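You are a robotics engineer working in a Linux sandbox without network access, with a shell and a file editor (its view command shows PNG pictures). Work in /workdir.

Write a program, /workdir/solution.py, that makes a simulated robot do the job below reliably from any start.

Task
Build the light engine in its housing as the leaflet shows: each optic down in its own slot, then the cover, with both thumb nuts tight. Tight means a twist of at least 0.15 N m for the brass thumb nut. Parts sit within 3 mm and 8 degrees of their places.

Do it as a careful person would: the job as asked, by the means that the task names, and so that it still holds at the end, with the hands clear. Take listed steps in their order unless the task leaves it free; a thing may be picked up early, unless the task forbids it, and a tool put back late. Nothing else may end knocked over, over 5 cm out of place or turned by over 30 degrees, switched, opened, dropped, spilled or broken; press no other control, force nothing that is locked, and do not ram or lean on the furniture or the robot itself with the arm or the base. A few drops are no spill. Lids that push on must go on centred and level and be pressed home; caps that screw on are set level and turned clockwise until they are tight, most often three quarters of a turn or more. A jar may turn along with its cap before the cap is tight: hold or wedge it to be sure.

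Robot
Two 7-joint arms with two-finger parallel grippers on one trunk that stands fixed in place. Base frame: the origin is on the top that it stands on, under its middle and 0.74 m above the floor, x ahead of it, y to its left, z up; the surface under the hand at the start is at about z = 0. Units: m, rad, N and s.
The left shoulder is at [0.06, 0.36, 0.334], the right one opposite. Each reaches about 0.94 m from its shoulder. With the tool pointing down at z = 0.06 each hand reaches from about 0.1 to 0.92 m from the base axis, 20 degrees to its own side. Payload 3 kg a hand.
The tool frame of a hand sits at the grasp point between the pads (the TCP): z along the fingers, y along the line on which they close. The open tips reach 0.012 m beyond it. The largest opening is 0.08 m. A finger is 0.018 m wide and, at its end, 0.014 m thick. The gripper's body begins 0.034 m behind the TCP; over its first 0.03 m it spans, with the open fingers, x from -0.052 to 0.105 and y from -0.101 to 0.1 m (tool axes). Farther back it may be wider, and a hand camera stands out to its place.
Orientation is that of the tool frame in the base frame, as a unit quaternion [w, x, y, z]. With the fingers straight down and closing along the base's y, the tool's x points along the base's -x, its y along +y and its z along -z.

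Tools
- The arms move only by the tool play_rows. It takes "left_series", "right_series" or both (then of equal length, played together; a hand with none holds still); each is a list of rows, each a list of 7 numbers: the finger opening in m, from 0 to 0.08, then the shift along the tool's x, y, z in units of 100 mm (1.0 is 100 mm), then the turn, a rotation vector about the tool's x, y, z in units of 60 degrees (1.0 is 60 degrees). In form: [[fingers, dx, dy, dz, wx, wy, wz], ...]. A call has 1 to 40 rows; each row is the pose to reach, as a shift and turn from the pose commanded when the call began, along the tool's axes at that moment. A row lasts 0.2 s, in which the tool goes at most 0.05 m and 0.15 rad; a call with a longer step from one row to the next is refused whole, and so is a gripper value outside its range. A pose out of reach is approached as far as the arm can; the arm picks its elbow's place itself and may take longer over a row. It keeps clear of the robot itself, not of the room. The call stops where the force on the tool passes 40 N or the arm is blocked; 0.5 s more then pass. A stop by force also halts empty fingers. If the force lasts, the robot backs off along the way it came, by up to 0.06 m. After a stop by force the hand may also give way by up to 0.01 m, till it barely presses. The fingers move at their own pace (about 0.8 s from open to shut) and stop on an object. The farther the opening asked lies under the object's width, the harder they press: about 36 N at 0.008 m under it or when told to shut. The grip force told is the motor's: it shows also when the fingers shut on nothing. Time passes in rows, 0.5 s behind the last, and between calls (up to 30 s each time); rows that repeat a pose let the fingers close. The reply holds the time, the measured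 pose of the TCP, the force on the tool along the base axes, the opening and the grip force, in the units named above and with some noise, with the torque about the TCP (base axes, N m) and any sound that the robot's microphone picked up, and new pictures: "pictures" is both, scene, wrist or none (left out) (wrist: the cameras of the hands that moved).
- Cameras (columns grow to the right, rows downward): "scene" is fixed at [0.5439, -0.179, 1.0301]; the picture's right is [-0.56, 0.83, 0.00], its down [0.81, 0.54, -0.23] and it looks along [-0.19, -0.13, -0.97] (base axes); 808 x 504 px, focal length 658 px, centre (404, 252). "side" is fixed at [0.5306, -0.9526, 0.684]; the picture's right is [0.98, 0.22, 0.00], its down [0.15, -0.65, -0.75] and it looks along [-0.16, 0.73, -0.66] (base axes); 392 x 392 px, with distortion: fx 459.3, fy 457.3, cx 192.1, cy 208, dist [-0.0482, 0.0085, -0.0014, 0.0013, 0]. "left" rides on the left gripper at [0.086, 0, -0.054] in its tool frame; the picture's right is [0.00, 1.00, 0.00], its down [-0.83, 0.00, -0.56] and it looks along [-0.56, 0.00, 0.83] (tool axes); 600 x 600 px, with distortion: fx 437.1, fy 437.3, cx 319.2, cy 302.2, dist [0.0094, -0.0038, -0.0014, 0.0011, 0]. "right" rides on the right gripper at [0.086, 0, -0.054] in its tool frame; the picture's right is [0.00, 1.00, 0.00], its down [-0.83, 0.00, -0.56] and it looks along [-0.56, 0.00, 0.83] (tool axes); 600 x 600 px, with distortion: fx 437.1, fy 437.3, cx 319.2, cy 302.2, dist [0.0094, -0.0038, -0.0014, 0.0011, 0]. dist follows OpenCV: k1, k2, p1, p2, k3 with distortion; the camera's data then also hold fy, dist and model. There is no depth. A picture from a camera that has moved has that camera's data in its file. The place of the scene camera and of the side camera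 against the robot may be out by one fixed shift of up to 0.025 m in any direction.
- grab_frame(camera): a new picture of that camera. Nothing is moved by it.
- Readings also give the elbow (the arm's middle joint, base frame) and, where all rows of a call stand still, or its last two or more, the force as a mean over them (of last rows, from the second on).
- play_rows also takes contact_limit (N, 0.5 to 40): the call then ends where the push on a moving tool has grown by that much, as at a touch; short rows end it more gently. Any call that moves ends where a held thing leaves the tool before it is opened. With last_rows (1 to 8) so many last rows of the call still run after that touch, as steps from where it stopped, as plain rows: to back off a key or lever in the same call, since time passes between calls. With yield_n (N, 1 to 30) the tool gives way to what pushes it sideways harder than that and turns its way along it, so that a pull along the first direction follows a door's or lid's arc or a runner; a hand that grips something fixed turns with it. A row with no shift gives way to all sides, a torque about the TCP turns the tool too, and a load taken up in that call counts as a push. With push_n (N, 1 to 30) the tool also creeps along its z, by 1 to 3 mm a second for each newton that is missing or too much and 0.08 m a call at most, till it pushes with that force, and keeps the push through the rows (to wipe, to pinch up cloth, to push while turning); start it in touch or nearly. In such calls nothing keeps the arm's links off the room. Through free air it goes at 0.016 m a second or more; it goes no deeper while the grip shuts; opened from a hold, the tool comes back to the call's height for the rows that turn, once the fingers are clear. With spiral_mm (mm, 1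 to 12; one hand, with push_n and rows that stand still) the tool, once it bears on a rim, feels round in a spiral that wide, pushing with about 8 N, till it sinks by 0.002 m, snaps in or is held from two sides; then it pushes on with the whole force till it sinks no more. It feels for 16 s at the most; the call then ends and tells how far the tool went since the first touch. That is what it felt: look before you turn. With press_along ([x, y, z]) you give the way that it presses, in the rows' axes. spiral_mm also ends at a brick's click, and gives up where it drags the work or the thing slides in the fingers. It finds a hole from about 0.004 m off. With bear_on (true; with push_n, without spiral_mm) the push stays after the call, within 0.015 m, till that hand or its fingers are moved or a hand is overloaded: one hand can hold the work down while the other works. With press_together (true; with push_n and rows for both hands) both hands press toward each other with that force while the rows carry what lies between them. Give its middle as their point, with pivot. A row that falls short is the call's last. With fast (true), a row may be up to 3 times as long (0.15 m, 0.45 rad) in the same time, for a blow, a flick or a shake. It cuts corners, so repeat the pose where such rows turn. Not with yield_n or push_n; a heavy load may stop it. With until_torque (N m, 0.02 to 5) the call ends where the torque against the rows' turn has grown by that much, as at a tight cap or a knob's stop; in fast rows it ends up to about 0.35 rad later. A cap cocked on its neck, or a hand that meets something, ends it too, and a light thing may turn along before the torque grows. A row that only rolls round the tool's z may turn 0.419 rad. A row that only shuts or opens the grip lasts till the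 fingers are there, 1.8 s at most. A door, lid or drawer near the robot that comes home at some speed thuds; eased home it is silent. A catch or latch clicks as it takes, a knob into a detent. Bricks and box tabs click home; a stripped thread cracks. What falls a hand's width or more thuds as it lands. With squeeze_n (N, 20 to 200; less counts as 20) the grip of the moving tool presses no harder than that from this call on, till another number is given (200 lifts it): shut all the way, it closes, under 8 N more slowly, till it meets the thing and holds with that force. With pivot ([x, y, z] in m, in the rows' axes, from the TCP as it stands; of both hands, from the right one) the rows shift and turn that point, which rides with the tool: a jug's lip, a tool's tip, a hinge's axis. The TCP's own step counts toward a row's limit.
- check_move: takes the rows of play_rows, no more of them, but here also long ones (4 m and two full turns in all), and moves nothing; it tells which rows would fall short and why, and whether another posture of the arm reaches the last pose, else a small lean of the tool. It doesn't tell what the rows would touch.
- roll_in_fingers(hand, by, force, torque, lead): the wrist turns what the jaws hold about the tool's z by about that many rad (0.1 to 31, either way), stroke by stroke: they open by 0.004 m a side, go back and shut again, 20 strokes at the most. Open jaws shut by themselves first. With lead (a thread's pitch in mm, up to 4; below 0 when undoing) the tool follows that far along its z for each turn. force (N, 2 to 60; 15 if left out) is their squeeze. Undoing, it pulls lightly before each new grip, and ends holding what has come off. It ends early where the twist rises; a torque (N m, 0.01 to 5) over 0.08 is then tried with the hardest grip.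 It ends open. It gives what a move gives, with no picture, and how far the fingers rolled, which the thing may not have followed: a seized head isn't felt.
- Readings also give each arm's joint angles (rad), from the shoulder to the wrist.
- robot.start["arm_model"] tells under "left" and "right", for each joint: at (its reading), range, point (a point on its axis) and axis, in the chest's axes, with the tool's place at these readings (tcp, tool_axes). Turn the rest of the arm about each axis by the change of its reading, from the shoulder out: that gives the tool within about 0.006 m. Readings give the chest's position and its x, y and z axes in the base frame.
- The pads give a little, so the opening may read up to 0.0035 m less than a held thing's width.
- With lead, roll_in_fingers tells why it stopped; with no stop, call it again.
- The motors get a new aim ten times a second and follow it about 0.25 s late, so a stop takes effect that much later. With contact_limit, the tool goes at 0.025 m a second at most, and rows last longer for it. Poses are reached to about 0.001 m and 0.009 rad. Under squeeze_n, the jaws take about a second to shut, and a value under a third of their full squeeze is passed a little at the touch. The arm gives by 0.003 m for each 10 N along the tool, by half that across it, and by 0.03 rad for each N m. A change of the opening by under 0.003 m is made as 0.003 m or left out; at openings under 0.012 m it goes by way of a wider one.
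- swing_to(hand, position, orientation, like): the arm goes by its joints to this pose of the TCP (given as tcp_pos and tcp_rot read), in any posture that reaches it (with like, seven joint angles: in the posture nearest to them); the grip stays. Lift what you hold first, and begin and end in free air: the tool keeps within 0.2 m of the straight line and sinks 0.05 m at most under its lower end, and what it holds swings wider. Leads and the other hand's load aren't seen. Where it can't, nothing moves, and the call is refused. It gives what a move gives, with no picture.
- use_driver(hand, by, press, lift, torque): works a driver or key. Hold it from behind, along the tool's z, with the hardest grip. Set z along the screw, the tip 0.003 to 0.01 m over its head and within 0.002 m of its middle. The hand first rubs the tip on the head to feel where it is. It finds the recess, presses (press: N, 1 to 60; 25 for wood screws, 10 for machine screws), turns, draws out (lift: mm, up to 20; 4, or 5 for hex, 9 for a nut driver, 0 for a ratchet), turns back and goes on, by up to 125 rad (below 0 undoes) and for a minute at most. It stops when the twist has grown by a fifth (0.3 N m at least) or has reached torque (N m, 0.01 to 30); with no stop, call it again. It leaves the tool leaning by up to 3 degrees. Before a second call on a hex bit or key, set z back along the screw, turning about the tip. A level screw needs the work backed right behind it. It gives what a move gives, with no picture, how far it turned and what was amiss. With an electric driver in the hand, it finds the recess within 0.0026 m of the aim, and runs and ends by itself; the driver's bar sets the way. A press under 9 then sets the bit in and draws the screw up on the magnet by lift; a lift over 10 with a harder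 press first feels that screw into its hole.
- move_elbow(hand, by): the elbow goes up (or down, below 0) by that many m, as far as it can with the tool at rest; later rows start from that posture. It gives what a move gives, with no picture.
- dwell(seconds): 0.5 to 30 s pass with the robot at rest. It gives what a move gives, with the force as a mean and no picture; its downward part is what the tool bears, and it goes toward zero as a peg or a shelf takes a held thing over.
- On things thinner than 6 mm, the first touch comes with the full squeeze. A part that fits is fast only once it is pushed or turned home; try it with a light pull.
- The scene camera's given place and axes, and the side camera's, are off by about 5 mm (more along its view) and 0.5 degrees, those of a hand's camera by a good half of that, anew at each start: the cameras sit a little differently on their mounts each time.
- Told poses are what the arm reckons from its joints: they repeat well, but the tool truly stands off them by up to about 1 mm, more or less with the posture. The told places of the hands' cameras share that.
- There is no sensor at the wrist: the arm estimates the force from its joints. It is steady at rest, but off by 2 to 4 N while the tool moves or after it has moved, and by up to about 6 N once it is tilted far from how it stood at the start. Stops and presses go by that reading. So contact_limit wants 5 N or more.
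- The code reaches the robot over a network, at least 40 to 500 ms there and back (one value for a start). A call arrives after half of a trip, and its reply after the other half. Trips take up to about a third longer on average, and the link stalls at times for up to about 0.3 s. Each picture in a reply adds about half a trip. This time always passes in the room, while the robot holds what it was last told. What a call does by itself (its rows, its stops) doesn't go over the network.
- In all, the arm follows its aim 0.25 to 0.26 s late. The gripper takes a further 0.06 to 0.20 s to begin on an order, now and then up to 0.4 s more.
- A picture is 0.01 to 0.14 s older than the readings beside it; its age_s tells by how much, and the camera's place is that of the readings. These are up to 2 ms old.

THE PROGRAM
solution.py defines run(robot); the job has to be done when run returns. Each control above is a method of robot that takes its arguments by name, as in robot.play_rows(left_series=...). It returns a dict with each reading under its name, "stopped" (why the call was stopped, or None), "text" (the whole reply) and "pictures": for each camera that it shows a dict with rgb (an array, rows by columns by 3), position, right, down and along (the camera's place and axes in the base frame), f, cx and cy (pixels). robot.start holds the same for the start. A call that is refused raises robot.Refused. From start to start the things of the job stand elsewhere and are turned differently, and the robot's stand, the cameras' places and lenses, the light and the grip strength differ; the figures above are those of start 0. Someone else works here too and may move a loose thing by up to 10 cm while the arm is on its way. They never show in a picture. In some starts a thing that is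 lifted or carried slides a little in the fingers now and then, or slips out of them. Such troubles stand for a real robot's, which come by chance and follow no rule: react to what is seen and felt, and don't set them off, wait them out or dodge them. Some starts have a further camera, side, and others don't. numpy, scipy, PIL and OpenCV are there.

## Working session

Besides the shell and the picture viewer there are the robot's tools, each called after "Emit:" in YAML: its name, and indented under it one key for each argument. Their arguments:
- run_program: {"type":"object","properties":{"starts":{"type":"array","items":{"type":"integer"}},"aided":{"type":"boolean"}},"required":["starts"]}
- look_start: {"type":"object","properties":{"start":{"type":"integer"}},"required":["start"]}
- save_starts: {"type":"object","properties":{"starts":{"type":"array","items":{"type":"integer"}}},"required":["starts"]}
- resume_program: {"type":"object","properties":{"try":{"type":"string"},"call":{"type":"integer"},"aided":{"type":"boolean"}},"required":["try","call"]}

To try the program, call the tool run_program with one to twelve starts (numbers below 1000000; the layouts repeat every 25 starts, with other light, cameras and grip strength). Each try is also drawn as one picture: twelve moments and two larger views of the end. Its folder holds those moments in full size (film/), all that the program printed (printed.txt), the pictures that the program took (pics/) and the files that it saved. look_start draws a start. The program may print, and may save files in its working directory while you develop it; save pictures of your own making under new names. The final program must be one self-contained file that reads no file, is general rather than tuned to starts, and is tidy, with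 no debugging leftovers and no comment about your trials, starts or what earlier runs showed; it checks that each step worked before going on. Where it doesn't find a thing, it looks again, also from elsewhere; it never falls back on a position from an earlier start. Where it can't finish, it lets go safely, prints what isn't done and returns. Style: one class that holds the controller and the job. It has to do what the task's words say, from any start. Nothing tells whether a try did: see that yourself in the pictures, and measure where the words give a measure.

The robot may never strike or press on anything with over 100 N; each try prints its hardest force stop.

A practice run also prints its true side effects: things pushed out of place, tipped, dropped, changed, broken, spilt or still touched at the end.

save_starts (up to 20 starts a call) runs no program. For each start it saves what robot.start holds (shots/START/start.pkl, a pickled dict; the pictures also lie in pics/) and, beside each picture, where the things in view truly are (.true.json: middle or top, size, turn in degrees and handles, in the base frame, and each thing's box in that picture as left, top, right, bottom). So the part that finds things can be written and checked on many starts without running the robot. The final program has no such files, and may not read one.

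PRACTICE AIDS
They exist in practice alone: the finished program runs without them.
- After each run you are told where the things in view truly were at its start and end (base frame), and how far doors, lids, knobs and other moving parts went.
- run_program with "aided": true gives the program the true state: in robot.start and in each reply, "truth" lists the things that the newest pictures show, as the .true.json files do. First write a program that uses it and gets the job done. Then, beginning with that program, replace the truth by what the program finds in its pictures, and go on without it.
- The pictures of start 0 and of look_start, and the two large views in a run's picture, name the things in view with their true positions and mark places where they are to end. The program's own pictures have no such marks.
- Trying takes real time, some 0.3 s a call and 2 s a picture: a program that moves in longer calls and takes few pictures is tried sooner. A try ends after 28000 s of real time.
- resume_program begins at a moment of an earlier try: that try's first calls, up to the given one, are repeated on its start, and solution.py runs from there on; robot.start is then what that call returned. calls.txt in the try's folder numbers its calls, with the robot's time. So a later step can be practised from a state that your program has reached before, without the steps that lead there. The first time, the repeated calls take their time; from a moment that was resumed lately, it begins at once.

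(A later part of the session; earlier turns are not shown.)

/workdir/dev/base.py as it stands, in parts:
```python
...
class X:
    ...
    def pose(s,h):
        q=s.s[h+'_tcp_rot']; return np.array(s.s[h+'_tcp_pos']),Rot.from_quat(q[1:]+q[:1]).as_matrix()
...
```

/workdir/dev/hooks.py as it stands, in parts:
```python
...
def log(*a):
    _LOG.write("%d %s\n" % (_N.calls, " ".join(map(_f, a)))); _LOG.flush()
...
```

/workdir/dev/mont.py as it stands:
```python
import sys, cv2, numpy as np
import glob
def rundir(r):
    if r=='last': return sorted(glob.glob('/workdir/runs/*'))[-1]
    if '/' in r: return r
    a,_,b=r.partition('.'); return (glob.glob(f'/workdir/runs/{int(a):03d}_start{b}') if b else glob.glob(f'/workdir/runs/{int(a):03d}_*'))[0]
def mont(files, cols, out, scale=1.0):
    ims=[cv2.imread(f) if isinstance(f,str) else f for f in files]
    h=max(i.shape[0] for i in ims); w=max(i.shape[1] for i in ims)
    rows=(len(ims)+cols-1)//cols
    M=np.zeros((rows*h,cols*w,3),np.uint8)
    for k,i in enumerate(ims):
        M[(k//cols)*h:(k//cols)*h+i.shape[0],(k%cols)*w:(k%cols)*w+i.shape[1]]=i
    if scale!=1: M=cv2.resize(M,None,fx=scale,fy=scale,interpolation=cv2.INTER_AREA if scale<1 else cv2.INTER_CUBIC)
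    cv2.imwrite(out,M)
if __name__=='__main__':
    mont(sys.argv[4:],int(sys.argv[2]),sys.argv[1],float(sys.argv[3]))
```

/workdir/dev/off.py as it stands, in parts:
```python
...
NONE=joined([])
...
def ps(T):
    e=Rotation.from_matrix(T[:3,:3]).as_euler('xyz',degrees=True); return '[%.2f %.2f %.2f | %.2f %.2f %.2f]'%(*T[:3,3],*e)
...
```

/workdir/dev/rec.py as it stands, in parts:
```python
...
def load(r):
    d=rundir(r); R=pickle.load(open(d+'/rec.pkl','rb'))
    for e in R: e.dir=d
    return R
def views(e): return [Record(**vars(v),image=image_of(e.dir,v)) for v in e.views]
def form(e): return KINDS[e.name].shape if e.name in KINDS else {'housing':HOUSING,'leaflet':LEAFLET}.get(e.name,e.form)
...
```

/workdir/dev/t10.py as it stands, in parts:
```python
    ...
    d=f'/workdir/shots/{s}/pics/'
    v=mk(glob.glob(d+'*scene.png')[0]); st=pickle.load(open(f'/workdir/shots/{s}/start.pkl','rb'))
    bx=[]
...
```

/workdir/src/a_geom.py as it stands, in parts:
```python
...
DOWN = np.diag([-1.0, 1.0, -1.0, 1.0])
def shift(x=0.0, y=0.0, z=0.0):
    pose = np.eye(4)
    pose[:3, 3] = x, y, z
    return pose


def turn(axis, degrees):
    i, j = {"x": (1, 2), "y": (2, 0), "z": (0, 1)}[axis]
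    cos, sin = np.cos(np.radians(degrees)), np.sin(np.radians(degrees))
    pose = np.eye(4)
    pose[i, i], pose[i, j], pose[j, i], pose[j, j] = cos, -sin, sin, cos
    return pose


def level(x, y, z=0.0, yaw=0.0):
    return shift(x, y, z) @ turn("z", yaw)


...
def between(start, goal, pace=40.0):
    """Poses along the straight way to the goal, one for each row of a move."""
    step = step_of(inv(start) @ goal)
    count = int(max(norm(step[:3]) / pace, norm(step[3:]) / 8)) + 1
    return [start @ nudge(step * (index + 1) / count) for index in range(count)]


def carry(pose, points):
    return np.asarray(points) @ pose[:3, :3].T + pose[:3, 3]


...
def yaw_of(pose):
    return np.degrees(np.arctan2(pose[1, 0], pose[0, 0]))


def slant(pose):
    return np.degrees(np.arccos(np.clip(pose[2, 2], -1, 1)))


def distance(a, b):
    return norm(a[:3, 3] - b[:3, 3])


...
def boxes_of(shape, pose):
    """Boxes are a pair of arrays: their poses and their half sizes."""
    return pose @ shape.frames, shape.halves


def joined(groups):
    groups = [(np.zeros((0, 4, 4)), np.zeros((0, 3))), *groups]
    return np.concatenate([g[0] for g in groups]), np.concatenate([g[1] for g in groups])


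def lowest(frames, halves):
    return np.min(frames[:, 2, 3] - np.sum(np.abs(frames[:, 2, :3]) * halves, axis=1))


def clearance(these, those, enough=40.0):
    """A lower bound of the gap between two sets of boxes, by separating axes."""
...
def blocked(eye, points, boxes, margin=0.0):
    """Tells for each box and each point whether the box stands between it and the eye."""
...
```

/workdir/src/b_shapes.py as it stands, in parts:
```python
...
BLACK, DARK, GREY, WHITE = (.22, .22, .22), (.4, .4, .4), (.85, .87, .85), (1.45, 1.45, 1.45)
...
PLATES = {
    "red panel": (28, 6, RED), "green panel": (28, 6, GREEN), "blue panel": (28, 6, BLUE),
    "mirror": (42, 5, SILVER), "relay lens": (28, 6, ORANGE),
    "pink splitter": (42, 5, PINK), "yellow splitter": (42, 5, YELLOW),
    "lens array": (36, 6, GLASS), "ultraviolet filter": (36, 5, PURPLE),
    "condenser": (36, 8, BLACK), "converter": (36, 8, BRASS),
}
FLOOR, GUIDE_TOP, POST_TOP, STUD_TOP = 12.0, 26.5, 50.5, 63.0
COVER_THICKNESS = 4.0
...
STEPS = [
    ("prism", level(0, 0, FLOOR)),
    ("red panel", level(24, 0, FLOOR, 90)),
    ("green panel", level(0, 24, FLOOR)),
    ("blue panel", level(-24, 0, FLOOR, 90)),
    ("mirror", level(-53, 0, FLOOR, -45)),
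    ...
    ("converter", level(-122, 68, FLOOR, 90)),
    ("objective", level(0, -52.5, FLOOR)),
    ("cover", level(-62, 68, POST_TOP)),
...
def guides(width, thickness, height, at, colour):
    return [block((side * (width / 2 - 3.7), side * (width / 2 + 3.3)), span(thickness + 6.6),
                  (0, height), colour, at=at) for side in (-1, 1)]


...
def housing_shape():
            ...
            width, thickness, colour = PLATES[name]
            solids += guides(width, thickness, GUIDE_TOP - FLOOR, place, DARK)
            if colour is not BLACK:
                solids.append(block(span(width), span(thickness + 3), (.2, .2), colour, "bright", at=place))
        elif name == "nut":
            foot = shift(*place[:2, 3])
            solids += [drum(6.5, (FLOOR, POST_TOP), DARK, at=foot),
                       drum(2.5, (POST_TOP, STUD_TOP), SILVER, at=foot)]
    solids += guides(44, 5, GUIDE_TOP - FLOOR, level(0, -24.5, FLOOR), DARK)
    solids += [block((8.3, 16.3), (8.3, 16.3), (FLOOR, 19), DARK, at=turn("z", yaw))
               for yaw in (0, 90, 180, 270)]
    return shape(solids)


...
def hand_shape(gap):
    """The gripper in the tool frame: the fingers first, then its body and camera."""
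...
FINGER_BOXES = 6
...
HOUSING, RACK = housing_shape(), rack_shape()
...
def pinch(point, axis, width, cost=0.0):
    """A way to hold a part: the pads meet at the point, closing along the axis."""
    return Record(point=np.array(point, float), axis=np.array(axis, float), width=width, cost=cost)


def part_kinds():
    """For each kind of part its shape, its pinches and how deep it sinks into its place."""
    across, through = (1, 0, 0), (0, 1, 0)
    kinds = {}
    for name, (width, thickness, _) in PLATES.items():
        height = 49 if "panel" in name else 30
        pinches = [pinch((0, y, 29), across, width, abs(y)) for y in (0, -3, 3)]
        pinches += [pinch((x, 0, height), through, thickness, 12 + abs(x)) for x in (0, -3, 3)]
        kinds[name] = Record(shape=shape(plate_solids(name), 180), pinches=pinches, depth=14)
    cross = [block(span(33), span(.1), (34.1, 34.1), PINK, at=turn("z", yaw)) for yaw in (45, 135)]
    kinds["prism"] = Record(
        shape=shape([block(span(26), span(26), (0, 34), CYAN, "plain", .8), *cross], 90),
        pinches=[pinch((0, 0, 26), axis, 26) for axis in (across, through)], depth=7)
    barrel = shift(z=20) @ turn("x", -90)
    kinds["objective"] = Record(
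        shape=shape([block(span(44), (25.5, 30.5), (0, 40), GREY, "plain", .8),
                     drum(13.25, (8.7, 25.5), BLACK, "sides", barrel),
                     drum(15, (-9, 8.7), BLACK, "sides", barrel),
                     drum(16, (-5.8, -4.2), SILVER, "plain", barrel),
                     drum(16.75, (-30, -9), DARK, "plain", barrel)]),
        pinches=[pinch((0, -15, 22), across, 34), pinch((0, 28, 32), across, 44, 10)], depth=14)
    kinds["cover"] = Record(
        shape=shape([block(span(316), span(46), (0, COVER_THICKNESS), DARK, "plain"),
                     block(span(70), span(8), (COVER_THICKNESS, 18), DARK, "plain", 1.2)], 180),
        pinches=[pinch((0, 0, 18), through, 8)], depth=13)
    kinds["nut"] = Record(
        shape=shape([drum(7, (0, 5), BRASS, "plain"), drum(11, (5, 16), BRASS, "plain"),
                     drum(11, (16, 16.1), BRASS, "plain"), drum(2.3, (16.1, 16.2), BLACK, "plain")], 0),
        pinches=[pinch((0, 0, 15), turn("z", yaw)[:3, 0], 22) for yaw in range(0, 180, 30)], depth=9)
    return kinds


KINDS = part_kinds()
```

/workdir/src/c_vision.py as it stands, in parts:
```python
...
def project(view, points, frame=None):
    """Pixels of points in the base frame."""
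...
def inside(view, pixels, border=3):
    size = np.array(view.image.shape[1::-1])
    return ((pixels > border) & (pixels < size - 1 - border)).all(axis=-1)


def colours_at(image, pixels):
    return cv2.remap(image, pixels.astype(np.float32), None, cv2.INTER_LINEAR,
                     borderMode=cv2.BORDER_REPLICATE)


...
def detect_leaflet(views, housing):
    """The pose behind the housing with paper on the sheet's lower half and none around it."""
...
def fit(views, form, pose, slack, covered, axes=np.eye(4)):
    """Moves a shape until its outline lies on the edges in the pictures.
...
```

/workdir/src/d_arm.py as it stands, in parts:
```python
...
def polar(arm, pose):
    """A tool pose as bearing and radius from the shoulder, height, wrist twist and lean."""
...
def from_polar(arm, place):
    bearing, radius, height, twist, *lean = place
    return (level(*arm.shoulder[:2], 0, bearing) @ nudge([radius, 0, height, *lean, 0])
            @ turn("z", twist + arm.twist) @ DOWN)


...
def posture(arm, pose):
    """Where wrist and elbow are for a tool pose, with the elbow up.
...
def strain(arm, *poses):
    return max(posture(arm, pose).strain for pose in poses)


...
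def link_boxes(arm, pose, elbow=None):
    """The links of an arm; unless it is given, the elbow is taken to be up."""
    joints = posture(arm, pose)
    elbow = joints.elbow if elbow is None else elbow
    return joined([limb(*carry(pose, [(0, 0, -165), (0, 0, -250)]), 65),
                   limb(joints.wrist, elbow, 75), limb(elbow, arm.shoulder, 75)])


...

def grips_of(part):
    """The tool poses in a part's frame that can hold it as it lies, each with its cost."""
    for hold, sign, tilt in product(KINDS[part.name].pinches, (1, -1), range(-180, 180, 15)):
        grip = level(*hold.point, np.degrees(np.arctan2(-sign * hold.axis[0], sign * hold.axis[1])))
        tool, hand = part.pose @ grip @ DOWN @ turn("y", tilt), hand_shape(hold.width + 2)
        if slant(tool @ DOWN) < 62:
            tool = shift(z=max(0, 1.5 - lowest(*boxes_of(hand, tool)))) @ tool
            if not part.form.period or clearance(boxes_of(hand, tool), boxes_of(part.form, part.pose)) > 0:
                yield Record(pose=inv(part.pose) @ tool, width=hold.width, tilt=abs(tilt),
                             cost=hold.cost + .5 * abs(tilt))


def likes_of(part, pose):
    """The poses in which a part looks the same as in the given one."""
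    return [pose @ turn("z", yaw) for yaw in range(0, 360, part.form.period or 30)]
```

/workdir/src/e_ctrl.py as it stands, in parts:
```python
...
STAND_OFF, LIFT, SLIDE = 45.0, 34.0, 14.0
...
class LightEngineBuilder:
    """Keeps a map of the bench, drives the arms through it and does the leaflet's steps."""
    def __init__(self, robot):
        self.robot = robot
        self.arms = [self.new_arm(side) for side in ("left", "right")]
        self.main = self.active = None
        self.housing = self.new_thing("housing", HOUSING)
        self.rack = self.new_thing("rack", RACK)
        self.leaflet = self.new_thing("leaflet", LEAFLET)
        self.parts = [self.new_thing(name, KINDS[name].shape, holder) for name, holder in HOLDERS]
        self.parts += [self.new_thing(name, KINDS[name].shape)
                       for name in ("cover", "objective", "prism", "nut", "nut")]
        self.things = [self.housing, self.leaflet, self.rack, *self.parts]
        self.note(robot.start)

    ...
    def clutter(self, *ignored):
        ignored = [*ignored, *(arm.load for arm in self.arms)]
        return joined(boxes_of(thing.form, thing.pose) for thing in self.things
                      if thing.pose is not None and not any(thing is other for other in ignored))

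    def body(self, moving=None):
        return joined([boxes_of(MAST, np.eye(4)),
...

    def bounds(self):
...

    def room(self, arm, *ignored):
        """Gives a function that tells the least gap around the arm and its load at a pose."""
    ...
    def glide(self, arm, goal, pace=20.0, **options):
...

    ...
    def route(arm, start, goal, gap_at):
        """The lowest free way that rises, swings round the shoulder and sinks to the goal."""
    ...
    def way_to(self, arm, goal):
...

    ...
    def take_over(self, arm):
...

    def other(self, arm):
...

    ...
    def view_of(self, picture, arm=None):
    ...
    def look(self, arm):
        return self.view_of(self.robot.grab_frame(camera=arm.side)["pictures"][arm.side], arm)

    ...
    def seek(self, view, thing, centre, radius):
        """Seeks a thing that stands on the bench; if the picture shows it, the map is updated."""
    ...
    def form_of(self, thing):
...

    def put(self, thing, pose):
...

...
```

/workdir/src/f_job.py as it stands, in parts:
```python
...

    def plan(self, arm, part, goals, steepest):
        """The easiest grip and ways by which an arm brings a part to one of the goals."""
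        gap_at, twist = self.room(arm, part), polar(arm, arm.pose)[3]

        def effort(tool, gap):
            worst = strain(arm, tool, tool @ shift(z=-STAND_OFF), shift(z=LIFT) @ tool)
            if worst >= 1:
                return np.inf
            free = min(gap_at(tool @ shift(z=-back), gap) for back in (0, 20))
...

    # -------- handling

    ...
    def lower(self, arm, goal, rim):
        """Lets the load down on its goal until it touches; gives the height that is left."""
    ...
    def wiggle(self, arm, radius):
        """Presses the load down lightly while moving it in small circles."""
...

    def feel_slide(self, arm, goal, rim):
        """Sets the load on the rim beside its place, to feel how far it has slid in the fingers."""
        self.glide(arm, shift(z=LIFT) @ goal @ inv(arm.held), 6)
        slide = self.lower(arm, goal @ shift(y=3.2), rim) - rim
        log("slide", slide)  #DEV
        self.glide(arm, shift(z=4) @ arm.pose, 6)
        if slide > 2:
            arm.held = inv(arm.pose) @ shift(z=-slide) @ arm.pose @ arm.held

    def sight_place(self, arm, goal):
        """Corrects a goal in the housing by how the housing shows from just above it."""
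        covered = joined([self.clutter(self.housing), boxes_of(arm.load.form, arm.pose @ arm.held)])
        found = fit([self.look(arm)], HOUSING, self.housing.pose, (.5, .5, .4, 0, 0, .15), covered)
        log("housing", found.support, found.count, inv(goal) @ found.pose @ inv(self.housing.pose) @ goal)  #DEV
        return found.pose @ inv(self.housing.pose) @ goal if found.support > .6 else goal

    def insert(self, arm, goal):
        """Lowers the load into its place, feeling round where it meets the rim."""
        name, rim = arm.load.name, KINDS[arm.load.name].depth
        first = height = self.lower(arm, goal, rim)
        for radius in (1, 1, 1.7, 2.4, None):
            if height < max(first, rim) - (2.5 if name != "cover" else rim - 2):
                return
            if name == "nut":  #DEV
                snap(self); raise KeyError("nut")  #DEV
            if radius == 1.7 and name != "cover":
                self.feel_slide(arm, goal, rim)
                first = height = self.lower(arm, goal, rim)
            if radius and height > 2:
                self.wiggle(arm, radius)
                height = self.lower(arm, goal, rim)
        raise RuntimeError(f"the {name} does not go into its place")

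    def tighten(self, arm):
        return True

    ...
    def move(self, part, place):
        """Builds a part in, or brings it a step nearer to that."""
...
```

View /workdir/view/m1.png

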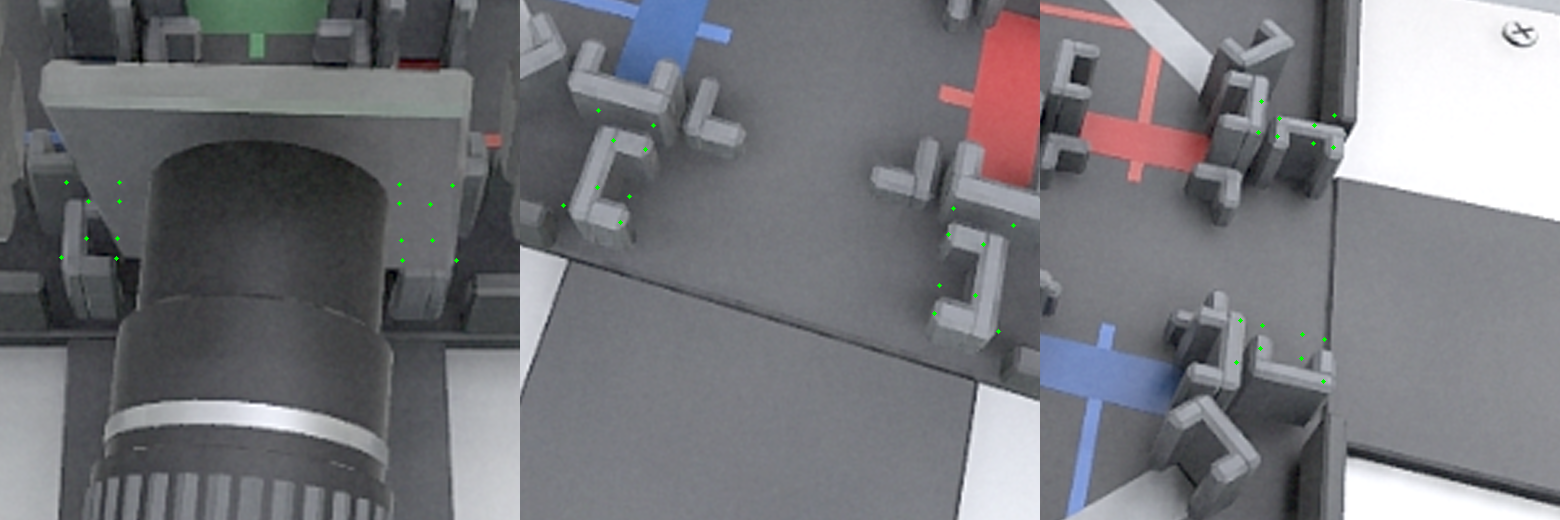

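```bash
cd /workdir && cat > dev/t11.py <<'E'
import sys; sys.path.insert(0,'/workdir/dev')
from rec import *
VS=[]
for r in ('14.2','14.7','13.6','8.10','7.0','13.2','9.7'):
    R=load(r); first=min(e.call for e in R if e.op=='fit' and e.slack[0]==3 and e.name=='housing')
    for e in [e for e in R if e.op=='fit' and e.name=='housing' and e.slack[3]==.3 and e.support>.8]:
        v=views(e)[-1]
        if v.frame[2,3]<235:
            H=fit([v],HOUSING,e.out,(1,1,1,.5,.5,.3),e.covered).pose; v.g=np.log(v.image.mean(2)+5); VS.append((v,H))
pickle.dump(VS,open('/tmp/VS.pkl','wb')); print(len(VS))
def U(w,t):
    on=[];off=[]
    for s in(-1,1):
        a,b=w/2+.3+1.25,t/2+.3+1.25
        for y in np.arange(-b+1,b,.7): on+=[(s*a,y,0)]*2; off+=[(s*(a-2),y,0),(s*(a+2),y,0)]
        for q in(-1,1):
            for x in np.arange(a-4,a-1,.6): on+=[(s*x,q*b,0)]*2; off+=[(s*x,q*(b-2),0),(s*x,q*(b+2),0)]
    return np.array(on),np.array(off)
def best(on,off,place,z0,R=2.5):
    G=np.array(list(product(np.arange(-R,R+.1,.25),np.arange(-R,R+.1,.25),z0+np.arange(-4,2.1,.5)))); sc=0;n=0
    for v,H in VS:
        f=lambda p:project(v,carry(H@place,p[None]+G[:,None]))
        if inside(v,f(on)).all() and not blocked(v.frame[:3,3],carry(H@place,on+(0,0,z0)),v.robot).any(): sc=sc+colours_at(v.g,f(on)).mean(1)-colours_at(v.g,f(off)).mean(1); n+=1
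    return G[np.argmax(sc)],(sc.max()/n).round(2),n
if __name__=='__main__':
    for name,place in STEPS:
        if name in PLATES: print(name,best(*U(*PLATES[name][:2]),place,14))
    print('flange',best(*U(44,5),level(0,-24.5,12),13))
    print('prism',best(*[p[np.abs(p[:,1])>10] for p in U(26,26)],level(0,0,12),8))
E
python3 dev/t11.py
```

```text
33
red panel (array([ 0. ,  0. , 14.5]), np.float32(0.7), 33)
green panel (array([ 0.  , -0.25, 14.5 ]), np.float32(0.73), 33)
blue panel (array([ 0.,  0., 15.]), np.float32(0.7), 33)
mirror (array([ 0.,  0., 15.]), np.float32(0.73), 33)
mirror (array([ 0.,  0., 15.]), np.float32(0.81), 32)
mirror (array([-0.25, -0.25, 15.  ]), np.float32(0.67), 33)
relay lens (array([ 0.,  0., 15.]), np.float32(0.74), 33)
pink splitter (array([ 0. ,  0. , 14.5]), np.float32(0.67), 33)
yellow splitter (array([ 0. ,  0. , 14.5]), np.float32(0.56), 33)Traceback (most recent call last):
  File "/workdir/dev/t11.py", line 27, in <module>
    if name in PLATES: print(name,best(*U(*PLATES[name][:2]),place,14))
                                  ~~~~^^^^^^^^^^^^^^^^^^^^^^^^^^^^^^^^
  File "/workdir/dev/t11.py", line 24, in best
    return G[np.argmax(sc)],(sc.max()/n).round(2),n
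                             ^^^^^^
AttributeError: 'int' object has no attribute 'max'
```

```bash
cd /workdir && python3 - <<'E'
s=open('dev/t11.py').read()
s=s.replace("v.frame[2,3]<235","v.frame[2,3]<330").replace("if name in PLATES:","if name in PLATES and place[0,3]<-60:").replace("(sc.max()/n).round(2)","round(float(np.max(sc))/max(n,1),2)")
open('dev/t11.py','w').write(s)
E
python3 dev/t11.py
```

```text
49
lens array (array([-0.25, -0.25, 16.  ]), 0.77, 14)
lens array (array([-0.5, -0.5, 16. ]), 0.79, 21)
ultraviolet filter (array([-2.5, -2.5, 10. ]), 0.0, 0)
condenser (array([ 0.,  0., 15.]), 0.82, 49)
converter (array([-0.25, -0.25, 16.  ]), 0.81, 21)
flange (array([ 0. , -0.5, 12. ]), 0.77, 49)
prism (array([0., 0., 7.]), 0.67, 49)
```

```bash
cd /workdir && cat > dev/lay.py <<'E'
# layouts from the saved shots -> dev/layouts.pkl
import sys; sys.path.insert(0,'/workdir/dev')
from off import *
def log(*a): pass
for f in ('e_ctrl','f_job'): pass
exec(open('/workdir/src/e_ctrl.py').read()+open('/workdir/src/f_job.py').read())
out={}
for s in range(25):
    st=pickle.load(open(f'/workdir/shots/{s}/start.pkl','rb')); b=LightEngineBuilder(Record(start=st))
    tr={}
    for f in glob.glob(f'/workdir/shots/{s}/pics/*.true.json'):
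        j=json.load(open(f)); j=j if isinstance(j,list) else j.get('things',j)
        for t in j: tr[t['name']]=t
    if s==0: print(tr['cross prism'])
    P=lambda n:level(*1000*np.array(tr[n]['middle'][:2]),0,tr[n].get('turn',tr[n].get('turned',0)))
    v=b.view_of(st['pictures']['scene']); b.seek(v,b.housing,(350,0,0),600); b.seek(v,b.rack,(350,0,0),700)
    R=P('pink colour splitter')@shift(33,0,0) 
    if b.rack.pose is not None and distance(R,b.rack.pose)>50: R=P('pink colour splitter')@turn('z',180)@shift(33,0,0)
    if b.rack.pose is not None:
        f=fit([v],b.form_of(b.rack),b.rack.pose,(2,2,0,0,0,1),NONE); d=shift(*(R-f.pose)[:3,3]); v.frame=d@v.frame; b.housing.pose=d@b.housing.pose
    b.put(b.rack,R); H=b.housing.pose
    L=detect_leaflet([v],H); l=inv(H)@L
    b.leaflet.pose=L if l[1,3]<260 else H@level(-20,220)
    for p in b.parts[14:]:
        if p.name=='prism' and 'cross prism' in tr: p.pose=P('cross prism')
        elif p.name=='objective' and 'flanged objective' in tr: p.pose=P('flanged objective')
    for p in b.parts[14:]:
        for c in st['pictures']:
            if p.pose is None: b.seek(v if c=='scene' else b.view_of(st['pictures'][c]),p,(300,0,0),700)
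    out[s]=[t.pose for t in b.things]
    print(s,ps(H),[ (t.name[:3],None if t.pose is None else np.round(np.r_[(inv(H)@t.pose)[:2,3],yaw_of(inv(H)@t.pose)]).astype(int).tolist()) for t in b.things[1:3]+b.parts[14:]])
pickle.dump(out,open('/workdir/dev/layouts.pkl','wb'))
E
python3 dev/lay.py 2>&1 | tr -d "',()" | sed 's/0.00 | 0.00 0.00//' | cut -c1-200
```

```text
{name: cross prism centre: [0.212 -0.432 0.017] size: [0.026 0.026 0.034] yaw: -13.0 tilt: 0 foot_top_z: [0.0 0.034]}
Traceback most recent call last:
  File "/workdir/dev/lay.py" line 17 in <module>
    R=Ppink colour splitter@shift3300
      ~^^^^^^^^^^^^^^^^^^^^^^^^
  File "/workdir/dev/lay.py" line 15 in <lambda>
    P=lambda n:level*1000*np.arraytr[n][middle][:2]0tr[n].getturntr[n].getturned0
                                    ~~~~~^^^^^^^^^^
KeyError: middle
```

```bash
cd /workdir && sed -i "s/\['middle'\]/['centre']/; s/tr\[n\].get('turn',tr\[n\].get('turned',0))/tr[n]['yaw']/" dev/lay.py && python3 dev/lay.py 2>&1 | tr -d "',()" | sed -E 's/-?[0-9.]+ \| -?0.00 -?0.00//' | cut -c1-200
```

```text
{name: cross prism centre: [0.212 -0.432 0.017] size: [0.026 0.026 0.034] yaw: -13.0 tilt: 0 foot_top_z: [0.0 0.034]}
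0 [381.16 -301.73  -44.67] [lea [-7 225 5] rac [217 34 -10] cov [-277 95 88] obj [-211 136 49] pri [-29 -212 32] nut [-340 107 33] nut [-232 -117 50]]
1 [276.57 197.00  -134.49] [lea [-159 229 -7] rac [207 -29 -3] cov [-261 -153 -99] obj [-102 -157 1] pri [80 -111 18] nut [-17 -131 123] nut [-454 55 146]]
2 [368.68 -288.53  -44.76] [lea [-6 208 -2] rac [190 -67 -23] cov [-301 94 77] obj [98 142 159] pri [32 171 30] nut [-182 -132 62] nut [-132 -31 39]]
3 [368.14 -286.77  -45.50] [lea [-33 174 3] rac [195 23 6] cov [-322 64 78] obj [-194 -74 10] pri [-474 83 -78] nut [-318 -204 34] nut [-181 125 62]]
4 [368.99 -285.66  -45.26] [lea [-119 241 -12] rac [229 48 -33] cov [-265 130 -178] obj [7 -164 -49] pri [-188 -104 -137] nut [-295 64 62] nut [-339 -87 51]]
5 [297.81 -215.75  -45.25] [lea [26 209 -3] rac [241 -83 18] cov [-311 180 94] obj [84 -128 40] pri [-46 -134 -114] nut [-155 -4 45] nut [-407 167 57]]
6 [369.53 -288.04  -45.11] [lea [20 219 -3] rac [252 -13 5] cov [-311 84 103] obj [-189 153 151] pri [-94 152 -108] nut [-78 -119 56] nut [-306 -130 56]]
7 [368.20 -287.51  -45.08] [lea [57 125 -1] rac [247 -29 -21] cov [-305 63 86] obj [-13 -119 48] pri [61 -133 164] nut [-373 81 39] nut [-172 -22 39]]
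8 [368.82 -288.74  -45.23] [lea [113 193 12] rac [233 -43 27] cov [-396 160 -170] obj [-216 -18 107] pri [-44 -161 -87] nut [-198 -97 56] nut [-154 -122 45]]
9 [370.41 -284.37  -45.97] [lea [55 217 17] rac [219 -25 -20] cov [-324 104 104] obj [-338 -132 72] pri [-237 -126 100] nut [-434 62 57] nut [-188 -6 35]]
10 [369.15 -287.11  -45.14] [lea [-2 211 -1] rac [233 -62 15] cov [-344 24 82] obj [83 -139 67] pri [-17 168 -32] nut [-268 7 56] nut [-261 126 56]]
11 [299.87 -214.60  -45.55] [lea [-30 210 0] rac [255 57 -2] cov [-310 181 95] obj [-78 155 -93] pri [149 -77 37] nut [-239 -137 46] nut [-392 163 57]]
12 [371.36 -285.54  -45.73] [lea [-60 232 13] rac [253 4 -16] cov [-410 91 179] obj [91 -209 170] pri [-270 -167 24] nut [-329 -12 46] nut [-131 -53 46]]
13 [334.17 -252.46  -45.20] [lea [-20 220 0] rac [231 38 -14] cov [-305 8 98] obj [-445 50 -132] pri [-16 179 -18] nut [42 168 28] nut [-142 -22 56]]
14 [333.55 -249.77  -45.35] [lea [-20 220 0] rac [259 15 -33] cov [-333 104 -169] obj [-124 -120 -36] pri [45 -191 110] nut [-191 -179 57] nut [-251 -115 40]]
15 [369.84 -287.41  -45.04] [lea [-52 225 -7] rac [249 39 -9] cov [-328 31 87] obj [-164 -19 68] pri [-257 -137 -168] nut [-268 106 28] nut [-227 -53 39]]
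16 [369.51 -283.01  -45.92] [lea [-101 230 -2] rac [256 86 -8] cov [-285 136 -170] obj [-166 -114 -3] pri [-380 16 2] nut [-299 -45 57] nut [-143 -8 52]]
17 [369.72 -286.13  -45.20] [lea [-60 233 -5] rac [247 33 -7] cov [-306 78 90] obj [-174 -57 -149] pri [-40 -124 116] nut [-370 126 40] nut [-376 -32 56]]
18 [371.58 -287.21  -45.41] [lea [4 202 -3] rac [257 -13 31] cov [-332 95 73] obj [-52 -189 34] pri [103 -101 47] nut [-151 -71 40] nut [-170 21 51]]
19 [369.40 -289.80  -44.86] [lea [-56 211 0] rac [246 34 4] cov [-290 -13 103] obj [76 -136 16] pri [67 154 -69] nut [-449 96 39] nut [-164 129 28]]
20 [368.85 -285.74  -45.30] [lea [0 224 8] rac [216 31 9] cov [-286 241 86] obj [-1 152 -89] pri [-80 -145 48] nut [-422 148 62] nut [-87 161 51]]
21 [353.09 -279.47  -45.00] [lea [-20 220 0] rac [280 -3 -24] cov [-307 119 82] obj [-159 -128 115] pri [82 176 -33] nut [-120 -50 62] nut [-411 134 34]]
22 [370.23 -287.39  -45.13] [lea [-39 230 -8] rac [210 -24 -3] cov [-237 148 -178] obj [-253 -50 1] pri [-132 -27 157] nut [-182 -62 51] nut [-368 -85 34]]
23 [369.00 -286.85  -45.02] [lea [-20 220 0] rac [197 28 -3] cov [-269 -54 98] obj [-71 146 74] pri [-166 -79 -98] nut [-109 -136 39] nut None]
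24 [369.58 -287.40  -45.05] [lea [75 194 1] rac [259 4 -32] cov [-332 24 83] obj [-232 -51 104] pri [-194 -126 -176] nut [-447 83 51] nut [-212 206 28]]
```

```bash
cd /workdir && python3 - <<'E'
p='src/b_shapes.py'; s=open(p).read()
s=s.replace("level(0, -52.5, FLOOR)","level(0, -53, FLOOR)").replace("guides(44, 5, GUIDE_TOP - FLOOR, level(0, -24.5, FLOOR), DARK)","guides(44, 5, 12, level(0, -25, FLOOR), DARK)")
s=s.replace("12.0, 26.5, 50.5","12.0, 27.0, 50.5").replace("pinches=pinches, depth=14","pinches=pinches, depth=15").replace("across, 34), pinch((0, 28, 32), across, 44, 10)], depth=14","across, 33.5), pinch((0, 28, 32), across, 44, 10)], depth=12").replace("depth=13)","depth=12.5)")
open(p,'w').write(s)
p='src/d_arm.py'; s=open(p).read()
s=s.replace('''            tool = shift(z=max(0, 1.5 - lowest(*boxes_of(hand, tool)))) @ tool
''','''            frames, halves = boxes_of(hand, tool)
            tool = shift(z=max(0, 1.5 - lowest(frames[:FINGER_BOXES], halves[:FINGER_BOXES]))) @ tool
''')
open(p,'w').write(s)
p='src/f_job.py'; s=open(p).read()
old=s[s.index("    def plan(self"):s.index("    # -------- handling")]
new='''    def options(self, arm, part, pose, goals, steepest):
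        """The grips that fit both where a part lies and at a goal, as (cost, grip, goal)."""
        gap_at, twist = self.room(arm, part), polar(arm, arm.pose)[3]

        def effort(tool, gap):
            worst = strain(arm, tool, tool @ shift(z=-STAND_OFF), shift(z=LIFT) @ tool)
            if worst >= 1:
                return np.inf
            free = min(gap_at(tool @ shift(z=-back), gap) for back in (0, 20))
            return 20 * worst + 25 / free if free > .9 else np.inf

        for grip in grips_of(part, pose, steepest):
            take = pose @ grip.pose
            cost = grip.cost + effort(take, grip.width + 8)
            if cost < np.inf:
                start = polar(arm, take)[3:]
                costs = [effort(goal @ grip.pose, grip.width + 6)
                         + .03 * norm(polar(arm, goal @ grip.pose)[3:] - start) for goal in goals]
                if min(costs) < np.inf:
                    yield cost + .01 * abs(start[0] - twist) + min(costs), grip, goals[np.argmin(costs)]

    def plan(self, arm, part, goals, steepest):
        """The easiest grip and ways by which an arm brings a part to one of the goals."""
        options = self.options(arm, part, part.pose, goals, steepest) if goals else []
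        for _, grip, goal in sorted(options, key=lambda option: option[0])[:25]:
            self.take_over(arm)
            gap_at = self.room(arm, part)
            take, put = part.pose @ grip.pose, goal @ grip.pose
            ready, clear = take @ shift(z=-STAND_OFF), put @ shift(z=-STAND_OFF)
            lifted, hover = shift(z=LIFT) @ take, shift(z=LIFT) @ put
            legs = [self.way_to(arm, ready), between(ready, take), between(take, lifted),
                    self.route(arm, lifted, hover, lambda pose: gap_at(pose, grip.width, part, inv(grip.pose))),
                    between(hover, put), between(put, clear)]
            log("option", arm.side, part.name, _, ps(grip.pose), "".join(str(int(bool(leg))) for leg in legs), polar(arm, take).round().astype(int).tolist(), polar(arm, put).round().astype(int).tolist())  #DEV
            if all(legs) and self.in_reach(arm, *legs):
                spare = 24 if min(gap_at(take, grip.width + wider) for wider in (8, 24)) > 6 else 8
                return Record(arm=arm, grip=grip, goal=goal, way=legs[0], spare=spare, final=False)
        return None

    def free_spots(self, part, rest):
        """Places on the bench, handy for the main arm, each with the part's poses that fit there."""
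        others = joined([self.clutter(part), self.body(self.active), self.bounds()])
        spots = carry(self.housing.pose, list(product(range(-420, 301, 30), range(-180, 241, 30), [0])))
        ranked = []
        for x, y, _ in spots:
            reach = norm((x, y) - self.main.shoulder[:2])
            if 320 < reach < 680:
                free = clearance((shift(x, y, 30)[None], np.full((1, 3), 5)), others, 70)
                ranked.append((.1 * norm((x, y) - part.pose[:2, 3]) + .1 * abs(reach - 450) - free, x, y))
        chosen = []
        for _, *spot in sorted(ranked):
            if all(norm(np.subtract(spot, other)) > 70 for other in chosen) and len(chosen) < 8:
                poses = [level(*spot, 0, yaw) @ rest for yaw in range(0, 360, 30)]
                poses = [pose for pose in poses if clearance(boxes_of(part.form, pose), others) > 15]
                if poses:
                    chosen.append(spot)
                    yield poses

    def plan_step(self, part, place):
        """Plans to build a part in, or else to set it down where that can be done next."""
        goals, steepest = likes_of(part, self.housing.pose @ place), 0 if part.name == "nut" else 30
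        plan = self.plan(self.main, part, goals, steepest)
        if plan:
            plan.final = True
            return plan
        for poses in self.free_spots(part, np.eye(4)):
            poses = [pose for pose in poses if any(self.options(self.main, part, pose, goals, steepest))]
            plan = self.plan(self.main, part, poses, 60) or self.plan(self.other(self.main), part, poses, 60)
            if plan:
                return plan
        raise RuntimeError(f"no hand can get at the {part.name}")

'''
s=s.replace(old,new)
old=s[s.index("    def feel_slide("):s.index("    def sight_place(")]
s=s.replace(old,'''    def feel_rim(self, arm, goal, depth):
        """Sets the load on the rim beside its place; that tells how far it has slid in the fingers."""
        self.glide(arm, shift(z=LIFT) @ goal @ inv(arm.held), 6)
        height = self.lower(arm, goal @ shift(y=3.2), depth)
        self.glide(arm, shift(z=5) @ arm.pose, 6)
        return height

''')
old=s[s.index("    def insert("):s.index("    def tighten(")]
s=s.replace(old,'''    def insert(self, arm, goal):
        """Lowers the load into its place, feeling round where it meets the rim."""
        name, depth = arm.load.name, KINDS[arm.load.name].depth
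        height = self.lower(arm, goal, depth)
        rim = max(height, depth - 2)
        if name == "nut":  #DEV
            snap(self); raise KeyError("nut")  #DEV
        for radius in (1, 1.2, 0, 1, 1.7, 2.4):
            if height < rim - depth + 4.5:
                break
            if radius:
                self.wiggle(arm, radius)
            else:
                rim = max(self.feel_rim(arm, goal, depth), depth - 2)
            height = self.lower(arm, goal, depth)
        if height >= rim - depth + 4.5:
            raise RuntimeError(f"the {name} does not go into its place")

''')
open(p,'w').write(s)
p='src/d_arm.py'; s=open(p).read()
old=s[s.index("def grips_of("):s.index("def likes_of")]
s=s.replace(old,'''def grips_of(part, pose, steepest):
    """The tool poses in a part's frame that can hold it as it lies, each with its cost."""
    tilts = range(-steepest, steepest + 1, 15)
    for hold, sign, tilt in product(KINDS[part.name].pinches, (1, -1), tilts):
        grip = level(*hold.point, np.degrees(np.arctan2(-sign * hold.axis[0], sign * hold.axis[1])))
        tool, hand = pose @ grip @ DOWN @ turn("y", tilt), hand_shape(hold.width + 2)
        if slant(tool @ DOWN) < 62:
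            frames, halves = boxes_of(hand, tool)
            tool = shift(z=max(0, 1.5 - lowest(frames[:FINGER_BOXES], halves[:FINGER_BOXES]))) @ tool
            if not part.form.period or clearance(boxes_of(hand, tool), boxes_of(part.form, pose)) > 0:
                yield Record(pose=inv(pose) @ tool, width=hold.width, cost=hold.cost + .5 * abs(tilt))


''')
open(p,'w').write(s)
E
cat > dev/dry.py <<'E'
# kinematic dry run of the planner on the saved layouts
import sys,glob,pickle,time,os
os.environ['OMP_NUM_THREADS']='1'
L=[]
def log(*a): L.append(a)
def snap(b): pass
exec(''.join(l for f in sorted(glob.glob('/workdir/src/[a-z]_*.py')) for l in open(f)))
np.set_printoptions(precision=1,suppress=True,linewidth=170)
def ps(T):
    e=Rotation.from_matrix(T[:3,:3]).as_euler('xyz',degrees=True); return '[%.0f %.0f %.0f | %.0f %.0f %.0f]'%(*T[:3,3],*e)
class Dry(LightEngineBuilder):
    rows=0
    def play(s,arm,poses,**k):
        arm.pose=poses[-1]; arm.elbow=posture(arm,arm.pose).elbow; arm.opening=arm.gap or s.w; s.rows+=len(poses)+4; return True
    def in_reach(s,*a): return True
    def look(s,arm): return None
    def locate(s,v,p): return True
    def take(s,plan,part): s.w=plan.grip.width; s.plans.append((part.name,plan,L[-1])); return super().take(plan,part)
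    def sight_place(s,arm,g): return g
    def insert(s,arm,g): s.lower(arm,g,0)
    def tighten(s,*a): return True
    def check_seat(s,*a): return True
    def unwind(s,a): pass
LAY=pickle.load(open('/workdir/dev/layouts.pkl','rb'))
def make(n):
    b=Dry(Record(start=pickle.load(open(f'/workdir/shots/{n}/start.pkl','rb')),Refused=KeyError)); b.plans=[]
    for t,p in zip(b.things,LAY[n]): t.pose=p if p is not None else LAY[n][0]@shift(-400,100)
    b.main=min(b.arms,key=lambda arm:norm(arm.shoulder-b.housing.pose[:3,3]))
    for arm in b.arms: b.play(arm,[from_polar(arm,(polar(arm,arm.pose)[0],330,560,-arm.twist,0,0))])
    b.take_over(b.main); return b
if __name__=='__main__':
    sel=[STEPS[int(i)] for i in sys.argv[2].split(',')] if len(sys.argv)>2 else STEPS
    for n in eval(sys.argv[1]):
        b=make(n); t=time.time(); out=[]
        for step in STEPS:
            name,place=step; part=next(p for p in b.parts if p.name==name and p.place is None); k=len(b.plans)
            if any(step is x for x in sel):
                try:
                    for _ in range(3):
                        if part.place is None: b.move(part,place)
                    if part.place is None: raise RuntimeError('loop')
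                except RuntimeError as e: out.append('FAIL:'+name)
            if part.place is None: part.place=place; part.holder=None; part.pose=b.housing.pose@place; b.active.load=None
            for nm,pl,lg in b.plans[k:]:
                if not pl.final or lg[3]>35: out.append('%s%s%s:%.0f'%(nm[:5],'' if pl.final else '>','' if pl.arm is b.main else '*',lg[3]))
        print(n,'%.0fs'%(time.time()-t),*out,flush=True)
E
(python3 dev/dry.py "range(0,13)" > /tmp/a.txt 2>&1 &  python3 dev/dry.py "range(13,25)" > /tmp/b.txt 2>&1; wait; cat /tmp/a.txt /tmp/b.txt)
```

```text
Still running in the background as job /tmp/bash_jobs.1000/3dad392be7b8 (pid 3796).
```

```bash
cat /tmp/a.txt /tmp/b.txt
```

```text
0 64s prism>:29 FAIL:relay lens FAIL:ultraviolet filter objec>:18 nut>:29
1 305s FAIL:prism prism>*:19 prism>*:20 prism>*:20 FAIL:red panel FAIL:green panel FAIL:blue panel FAIL:mirror FAIL:mirror FAIL:mirror FAIL:relay lens FAIL:pink splitter FAIL:yellow splitter lens >:39 FAIL:lens array lens >*:35 lens >*:7 lens >*:7 FAIL:condenser conde>*:19 conde>*:20 conde>*:29 FAIL:converter FAIL:objective FAIL:cover FAIL:nut FAIL:nut
2 45s prism:51 blue :40 mirro:36 FAIL:relay lens objec:59 FAIL:cover nut>:32 FAIL:nut nut>*:29 nut>*:13 nut>*:11
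3 43s blue :39 FAIL:relay lens objec>:30 objec:37 FAIL:nut nut>*:14 nut>*:13 nut>*:14
4 39s prism>:28 blue :39 FAIL:relay lens objec>:30 objec:35 nut>:30
5 43s prism>:45 red p:50 green:42 blue :49 mirro:40 mirro:36 FAIL:relay lens FAIL:objective FAIL:nut nut>*:26 FAIL:nut nut>*:56
6 45s blue :38 FAIL:relay lens objec:38 FAIL:nut nut>*:6 FAIL:nut nut>*:4 nut>*:3 nut>*:11
7 31s blue :40 FAIL:relay lens objec>:42 objec:38 FAIL:cover FAIL:nut
8 46s prism>:28 blue :39 FAIL:relay lens objec>:39 objec:35 nut>:29 FAIL:nut nut>*:13 nut>*:14 nut>*:12
9 44s prism>:30 blue :36 FAIL:relay lens FAIL:objective objec>:23 objec>:12 objec>:12 FAIL:nut nut>*:50 nut>*:5 nut>*:12
10 36s blue :38 FAIL:relay lens FAIL:objective objec>:11 objec>:3 objec>:3
11 45s red p:51 blue :51 mirro:38 mirro:37 FAIL:relay lens FAIL:objective FAIL:nut nut>*:12 FAIL:nut
12 46s FAIL:prism prism>*:35 prism>*:15 prism>*:13 blue :36 FAIL:relay lens objec>:19 objec:48 nut>:33
13 42s blue :51 mirro:41 FAIL:relay lens FAIL:objective FAIL:cover nut>*:43 nut>:68
14 44s prism>:28 red p:36 blue :52 mirro:39 FAIL:relay lens FAIL:objective FAIL:nut nut>:21
15 36s prism>:26 blue :38 FAIL:relay lens FAIL:objective nut>:19
16 43s blue :37 FAIL:relay lens objec>:38 nut>:13 FAIL:nut nut>*:32 nut>*:12 nut>*:11
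17 37s prism:43 blue :38 FAIL:relay lens objec>:32 objec:37 FAIL:cover nut>:27
18 46s blue :36 FAIL:relay lens FAIL:objective cover>:5 nut>:22 FAIL:nut
19 35s blue :40 FAIL:relay lens objec>:19 objec:36
20 36s prism>:27 blue :38 FAIL:relay lens objec>:18 FAIL:cover nut>:13
21 58s blue :52 mirro:42 FAIL:relay lens FAIL:objective FAIL:nut nut>*:18 nut>*:9
22 42s blue :38 FAIL:relay lens objec>:20 objec:37 nut>:20 FAIL:nut nut>*:14 nut>*:12 nut>*:11
23 57s prism:41 blue :39 FAIL:relay lens objec>:6 objec:36 FAIL:cover cover>*:5 cover>*:3 cover>*:3 FAIL:nut FAIL:nut nut>*:10 nut>*:4 nut>*:4
24 39s FAIL:prism prism>*:20 prism>*:16 prism>*:13 blue :39 FAIL:relay lens objec>:38
```

```bash
cd /workdir && cat > dev/why.py <<'E'
import sys; sys.path.insert(0,'/workdir/dev')
from dry import *
def upto(n,k):
    b=make(n)
    for name,place in STEPS[:k]:
        p=next(p for p in b.parts if p.name==name and p.place is None); p.place=place; p.holder=None; p.pose=b.housing.pose@place
    name,place=STEPS[k]; return b,next(p for p in b.parts if p.name==name and p.place is None),place
def who(b,arm,part,tool,gap):
    hb=joined([boxes_of(hand_shape(gap),tool),link_boxes(arm,tool)]); r=[]
    obs=[(t.name[:6],boxes_of(t.form,t.pose)) for t in b.things if t is not part and t.pose is not None]+[('wall',b.bounds())]
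    for i in range(len(hb[0])):
        h=(hb[0][i:i+1],hb[1][i:i+1])
        r+=[(clearance(h,o),i,n) for n,o in obs]
        if i<11: r.append((clearance(h,b.body(arm))-5,i,'body'))
        if 6<=i<11: r.append((lowest(*h),i,'table'))
    return '%.1f/%d/%s'%min(r)
def st(arm,tool): return '%.1f'%strain(arm,tool,tool@shift(z=-STAND_OFF),shift(z=LIFT)@tool)
if __name__=='__main__':
  for a in sys.argv[1:]:
    n,k,steep=(list(map(int,a.split(',')))+[30])[:3]; b,part,place=upto(n,k); arm=b.main
    print('==',n,part.name,polar(arm,part.pose@DOWN)[:2],polar(arm,b.housing.pose@place@DOWN)[:2]); rows=[]
    for g in grips_of(part,part.pose,steep):
        t=part.pose@g.pose
        rows.append((g.cost,'%s w%d take tw%.0f s%s %s | '%(ps(g.pose),g.width,polar(arm,t)[3],st(arm,t),who(b,arm,part,t,g.width+8))+' | '.join('tw%.0f s%s %s'%(polar(arm,q@g.pose)[3],st(arm,q@g.pose),who(b,arm,part,q@g.pose,g.width+6)) for q in likes_of(part,b.housing.pose@place)[:2])))
    for c,r in sorted(rows)[:int(os.environ.get('N',10))]: print(r)
    L.clear(); b.plan(arm,part,likes_of(part,b.housing.pose@place),steep); print([(round(l[3]),l[5]) for l in L])
E
N=6 python3 dev/why.py 0,7 2,16 2,18,0 10,15 1,1
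```

```text
== 0 relay lens [ -2.8 506.8] [  6.7 385.4]
[-0 -0 29 | -180 0 -90] w28 take tw-7 s0.0 8.0/0/rack | tw-6 s0.0 -0.0/5/green  | tw174 s1.6 0.0/2/green 
[-0 -0 29 | 180 0 90] w28 take tw173 s1.6 8.0/0/rack | tw174 s1.6 -0.0/2/green  | tw-6 s0.0 0.0/5/green 
[-0 3 29 | -180 0 -90] w28 take tw-7 s0.0 8.0/0/rack | tw-7 s0.0 -0.0/5/green  | tw174 s1.6 0.0/2/green 
[-0 3 29 | 180 0 90] w28 take tw173 s1.6 8.0/0/rack | tw173 s1.6 -0.0/2/green  | tw-6 s0.0 0.0/5/green 
[0 -3 29 | -180 0 -90] w28 take tw-7 s0.0 8.0/0/rack | tw-6 s0.0 -0.0/5/green  | tw173 s1.6 -0.0/2/green 
[0 -3 29 | 180 0 90] w28 take tw173 s1.6 8.0/0/rack | tw174 s1.6 -0.0/2/green  | tw-7 s0.0 -0.0/5/green 
[]
== 2 cover [ 65.2 385.4] [ 27.6 352.7]
[0 0 18 | -180 0 -180] w8 take tw-78 s0.0 -10.8/6/housin | tw-117 s0.0 6.5/0/yellow | tw63 s0.0 6.5/0/yellow
[0 0 18 | 180 0 -0] w8 take tw102 s0.0 -10.8/6/housin | tw63 s0.0 6.5/0/yellow | tw-117 s0.0 6.5/0/yellow
[0 0 18 | -180 -15 -180] w8 take tw-78 s0.0 -9.0/6/housin | tw-117 s0.0 4.6/3/yellow | tw63 s0.0 4.6/0/yellow
[0 0 18 | -180 15 -180] w8 take tw-78 s0.0 -10.8/6/housin | tw-117 s0.6 4.6/3/yellow | tw63 s0.0 4.6/0/yellow
[0 0 18 | 180 -15 0] w8 take tw102 s0.0 -10.8/6/housin | tw63 s0.0 4.6/0/yellow | tw-117 s0.0 4.6/3/yellow
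[0 0 18 | 180 15 0] w8 take tw102 s0.0 -9.0/6/housin | tw63 s0.0 4.6/0/yellow | tw-117 s0.6 4.6/3/yellow
[]
== 2 nut [ 36.3 239.8] [  7.9 422.5]
[0 0 15 | -180 0 -120] w22 take tw-27 s3.9 -1.0/6/mirror | tw-38 s0.0 3.0/0/cover | tw-8 s0.0 3.0/3/cover
[0 0 15 | -180 0 -90] w22 take tw3 s3.9 -3.9/6/cover | tw-8 s0.0 3.0/3/cover | tw22 s0.0 3.0/0/cover
[0 0 15 | -180 0 120] w22 take tw-147 s3.9 -5.5/6/cover | tw-158 s1.1 3.0/0/cover | tw-128 s0.1 3.0/0/cover
[0 0 15 | 180 0 -0] w22 take tw93 s3.9 -5.5/6/cover | tw82 s0.0 3.0/0/cover | tw112 s0.0 3.0/0/cover
[0 0 15 | 180 0 -150] w22 take tw-57 s3.9 9.9/2/housin | tw-68 s0.0 3.0/0/cover | tw-38 s0.0 3.0/0/cover
[0 0 15 | 180 0 -30] w22 take tw63 s3.9 -5.5/6/cover | tw52 s0.0 3.0/0/cover | tw82 s0.0 3.0/0/cover
[]
== 10 objective [-17.4 281.7] [  7.4 273.8]
[-0 -15 22 | -180 0 -90] w33 take tw87 s1.3 34.0/0/housin | tw-6 s3.1 10.0/0/housin
[-0 -15 22 | 180 0 90] w33 take tw-93 s1.3 34.0/3/housin | tw174 s3.1 10.0/0/housin
[-0 -15 22 | -180 -15 -90] w33 take tw87 s2.6 32.5/2/housin | tw-6 s0.6 2.0/8/blue p
[-0 -15 22 | -180 15 -90] w33 take tw87 s0.0 20.9/9/rack | tw-6 s4.6 8.1/0/housin
[-0 -15 22 | 180 -15 90] w33 take tw-93 s0.0 32.4/6/rack | tw174 s4.6 8.1/0/housin
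[-0 -15 22 | 180 15 90] w33 take tw-93 s2.6 25.9/9/housin | tw174 s1.2 -0.9/9/green 
[]
== 1 red panel [-93.6 266.6] [-42. 269.]
[0 0 29 | 180 0 -90] w28 take tw92 s2.9 -34.7/7/body | tw133 s2.8 2.0/0/housin | tw-47 s2.8 2.0/0/housin
[0 0 29 | 180 0 90] w28 take tw-88 s2.9 -34.7/7/body | tw-47 s2.8 2.0/0/housin | tw133 s2.8 2.0/0/housin
[0 -3 29 | 180 0 -90] w28 take tw92 s3.0 -32.5/7/body | tw133 s2.8 2.0/0/housin | tw-48 s2.8 2.0/0/housin
[0 -3 29 | 180 0 90] w28 take tw-88 s3.0 -32.5/7/body | tw-47 s2.8 2.0/0/housin | tw132 s2.8 2.0/0/housin
[0 3 29 | 180 0 -90] w28 take tw91 s2.8 -36.9/7/body | tw132 s2.8 2.0/0/housin | tw-47 s2.8 2.0/0/housin
[0 3 29 | 180 0 90] w28 take tw-89 s2.8 -36.9/7/body | tw-48 s2.8 2.0/0/housin | tw133 s2.8 2.0/0/housin
[]
```

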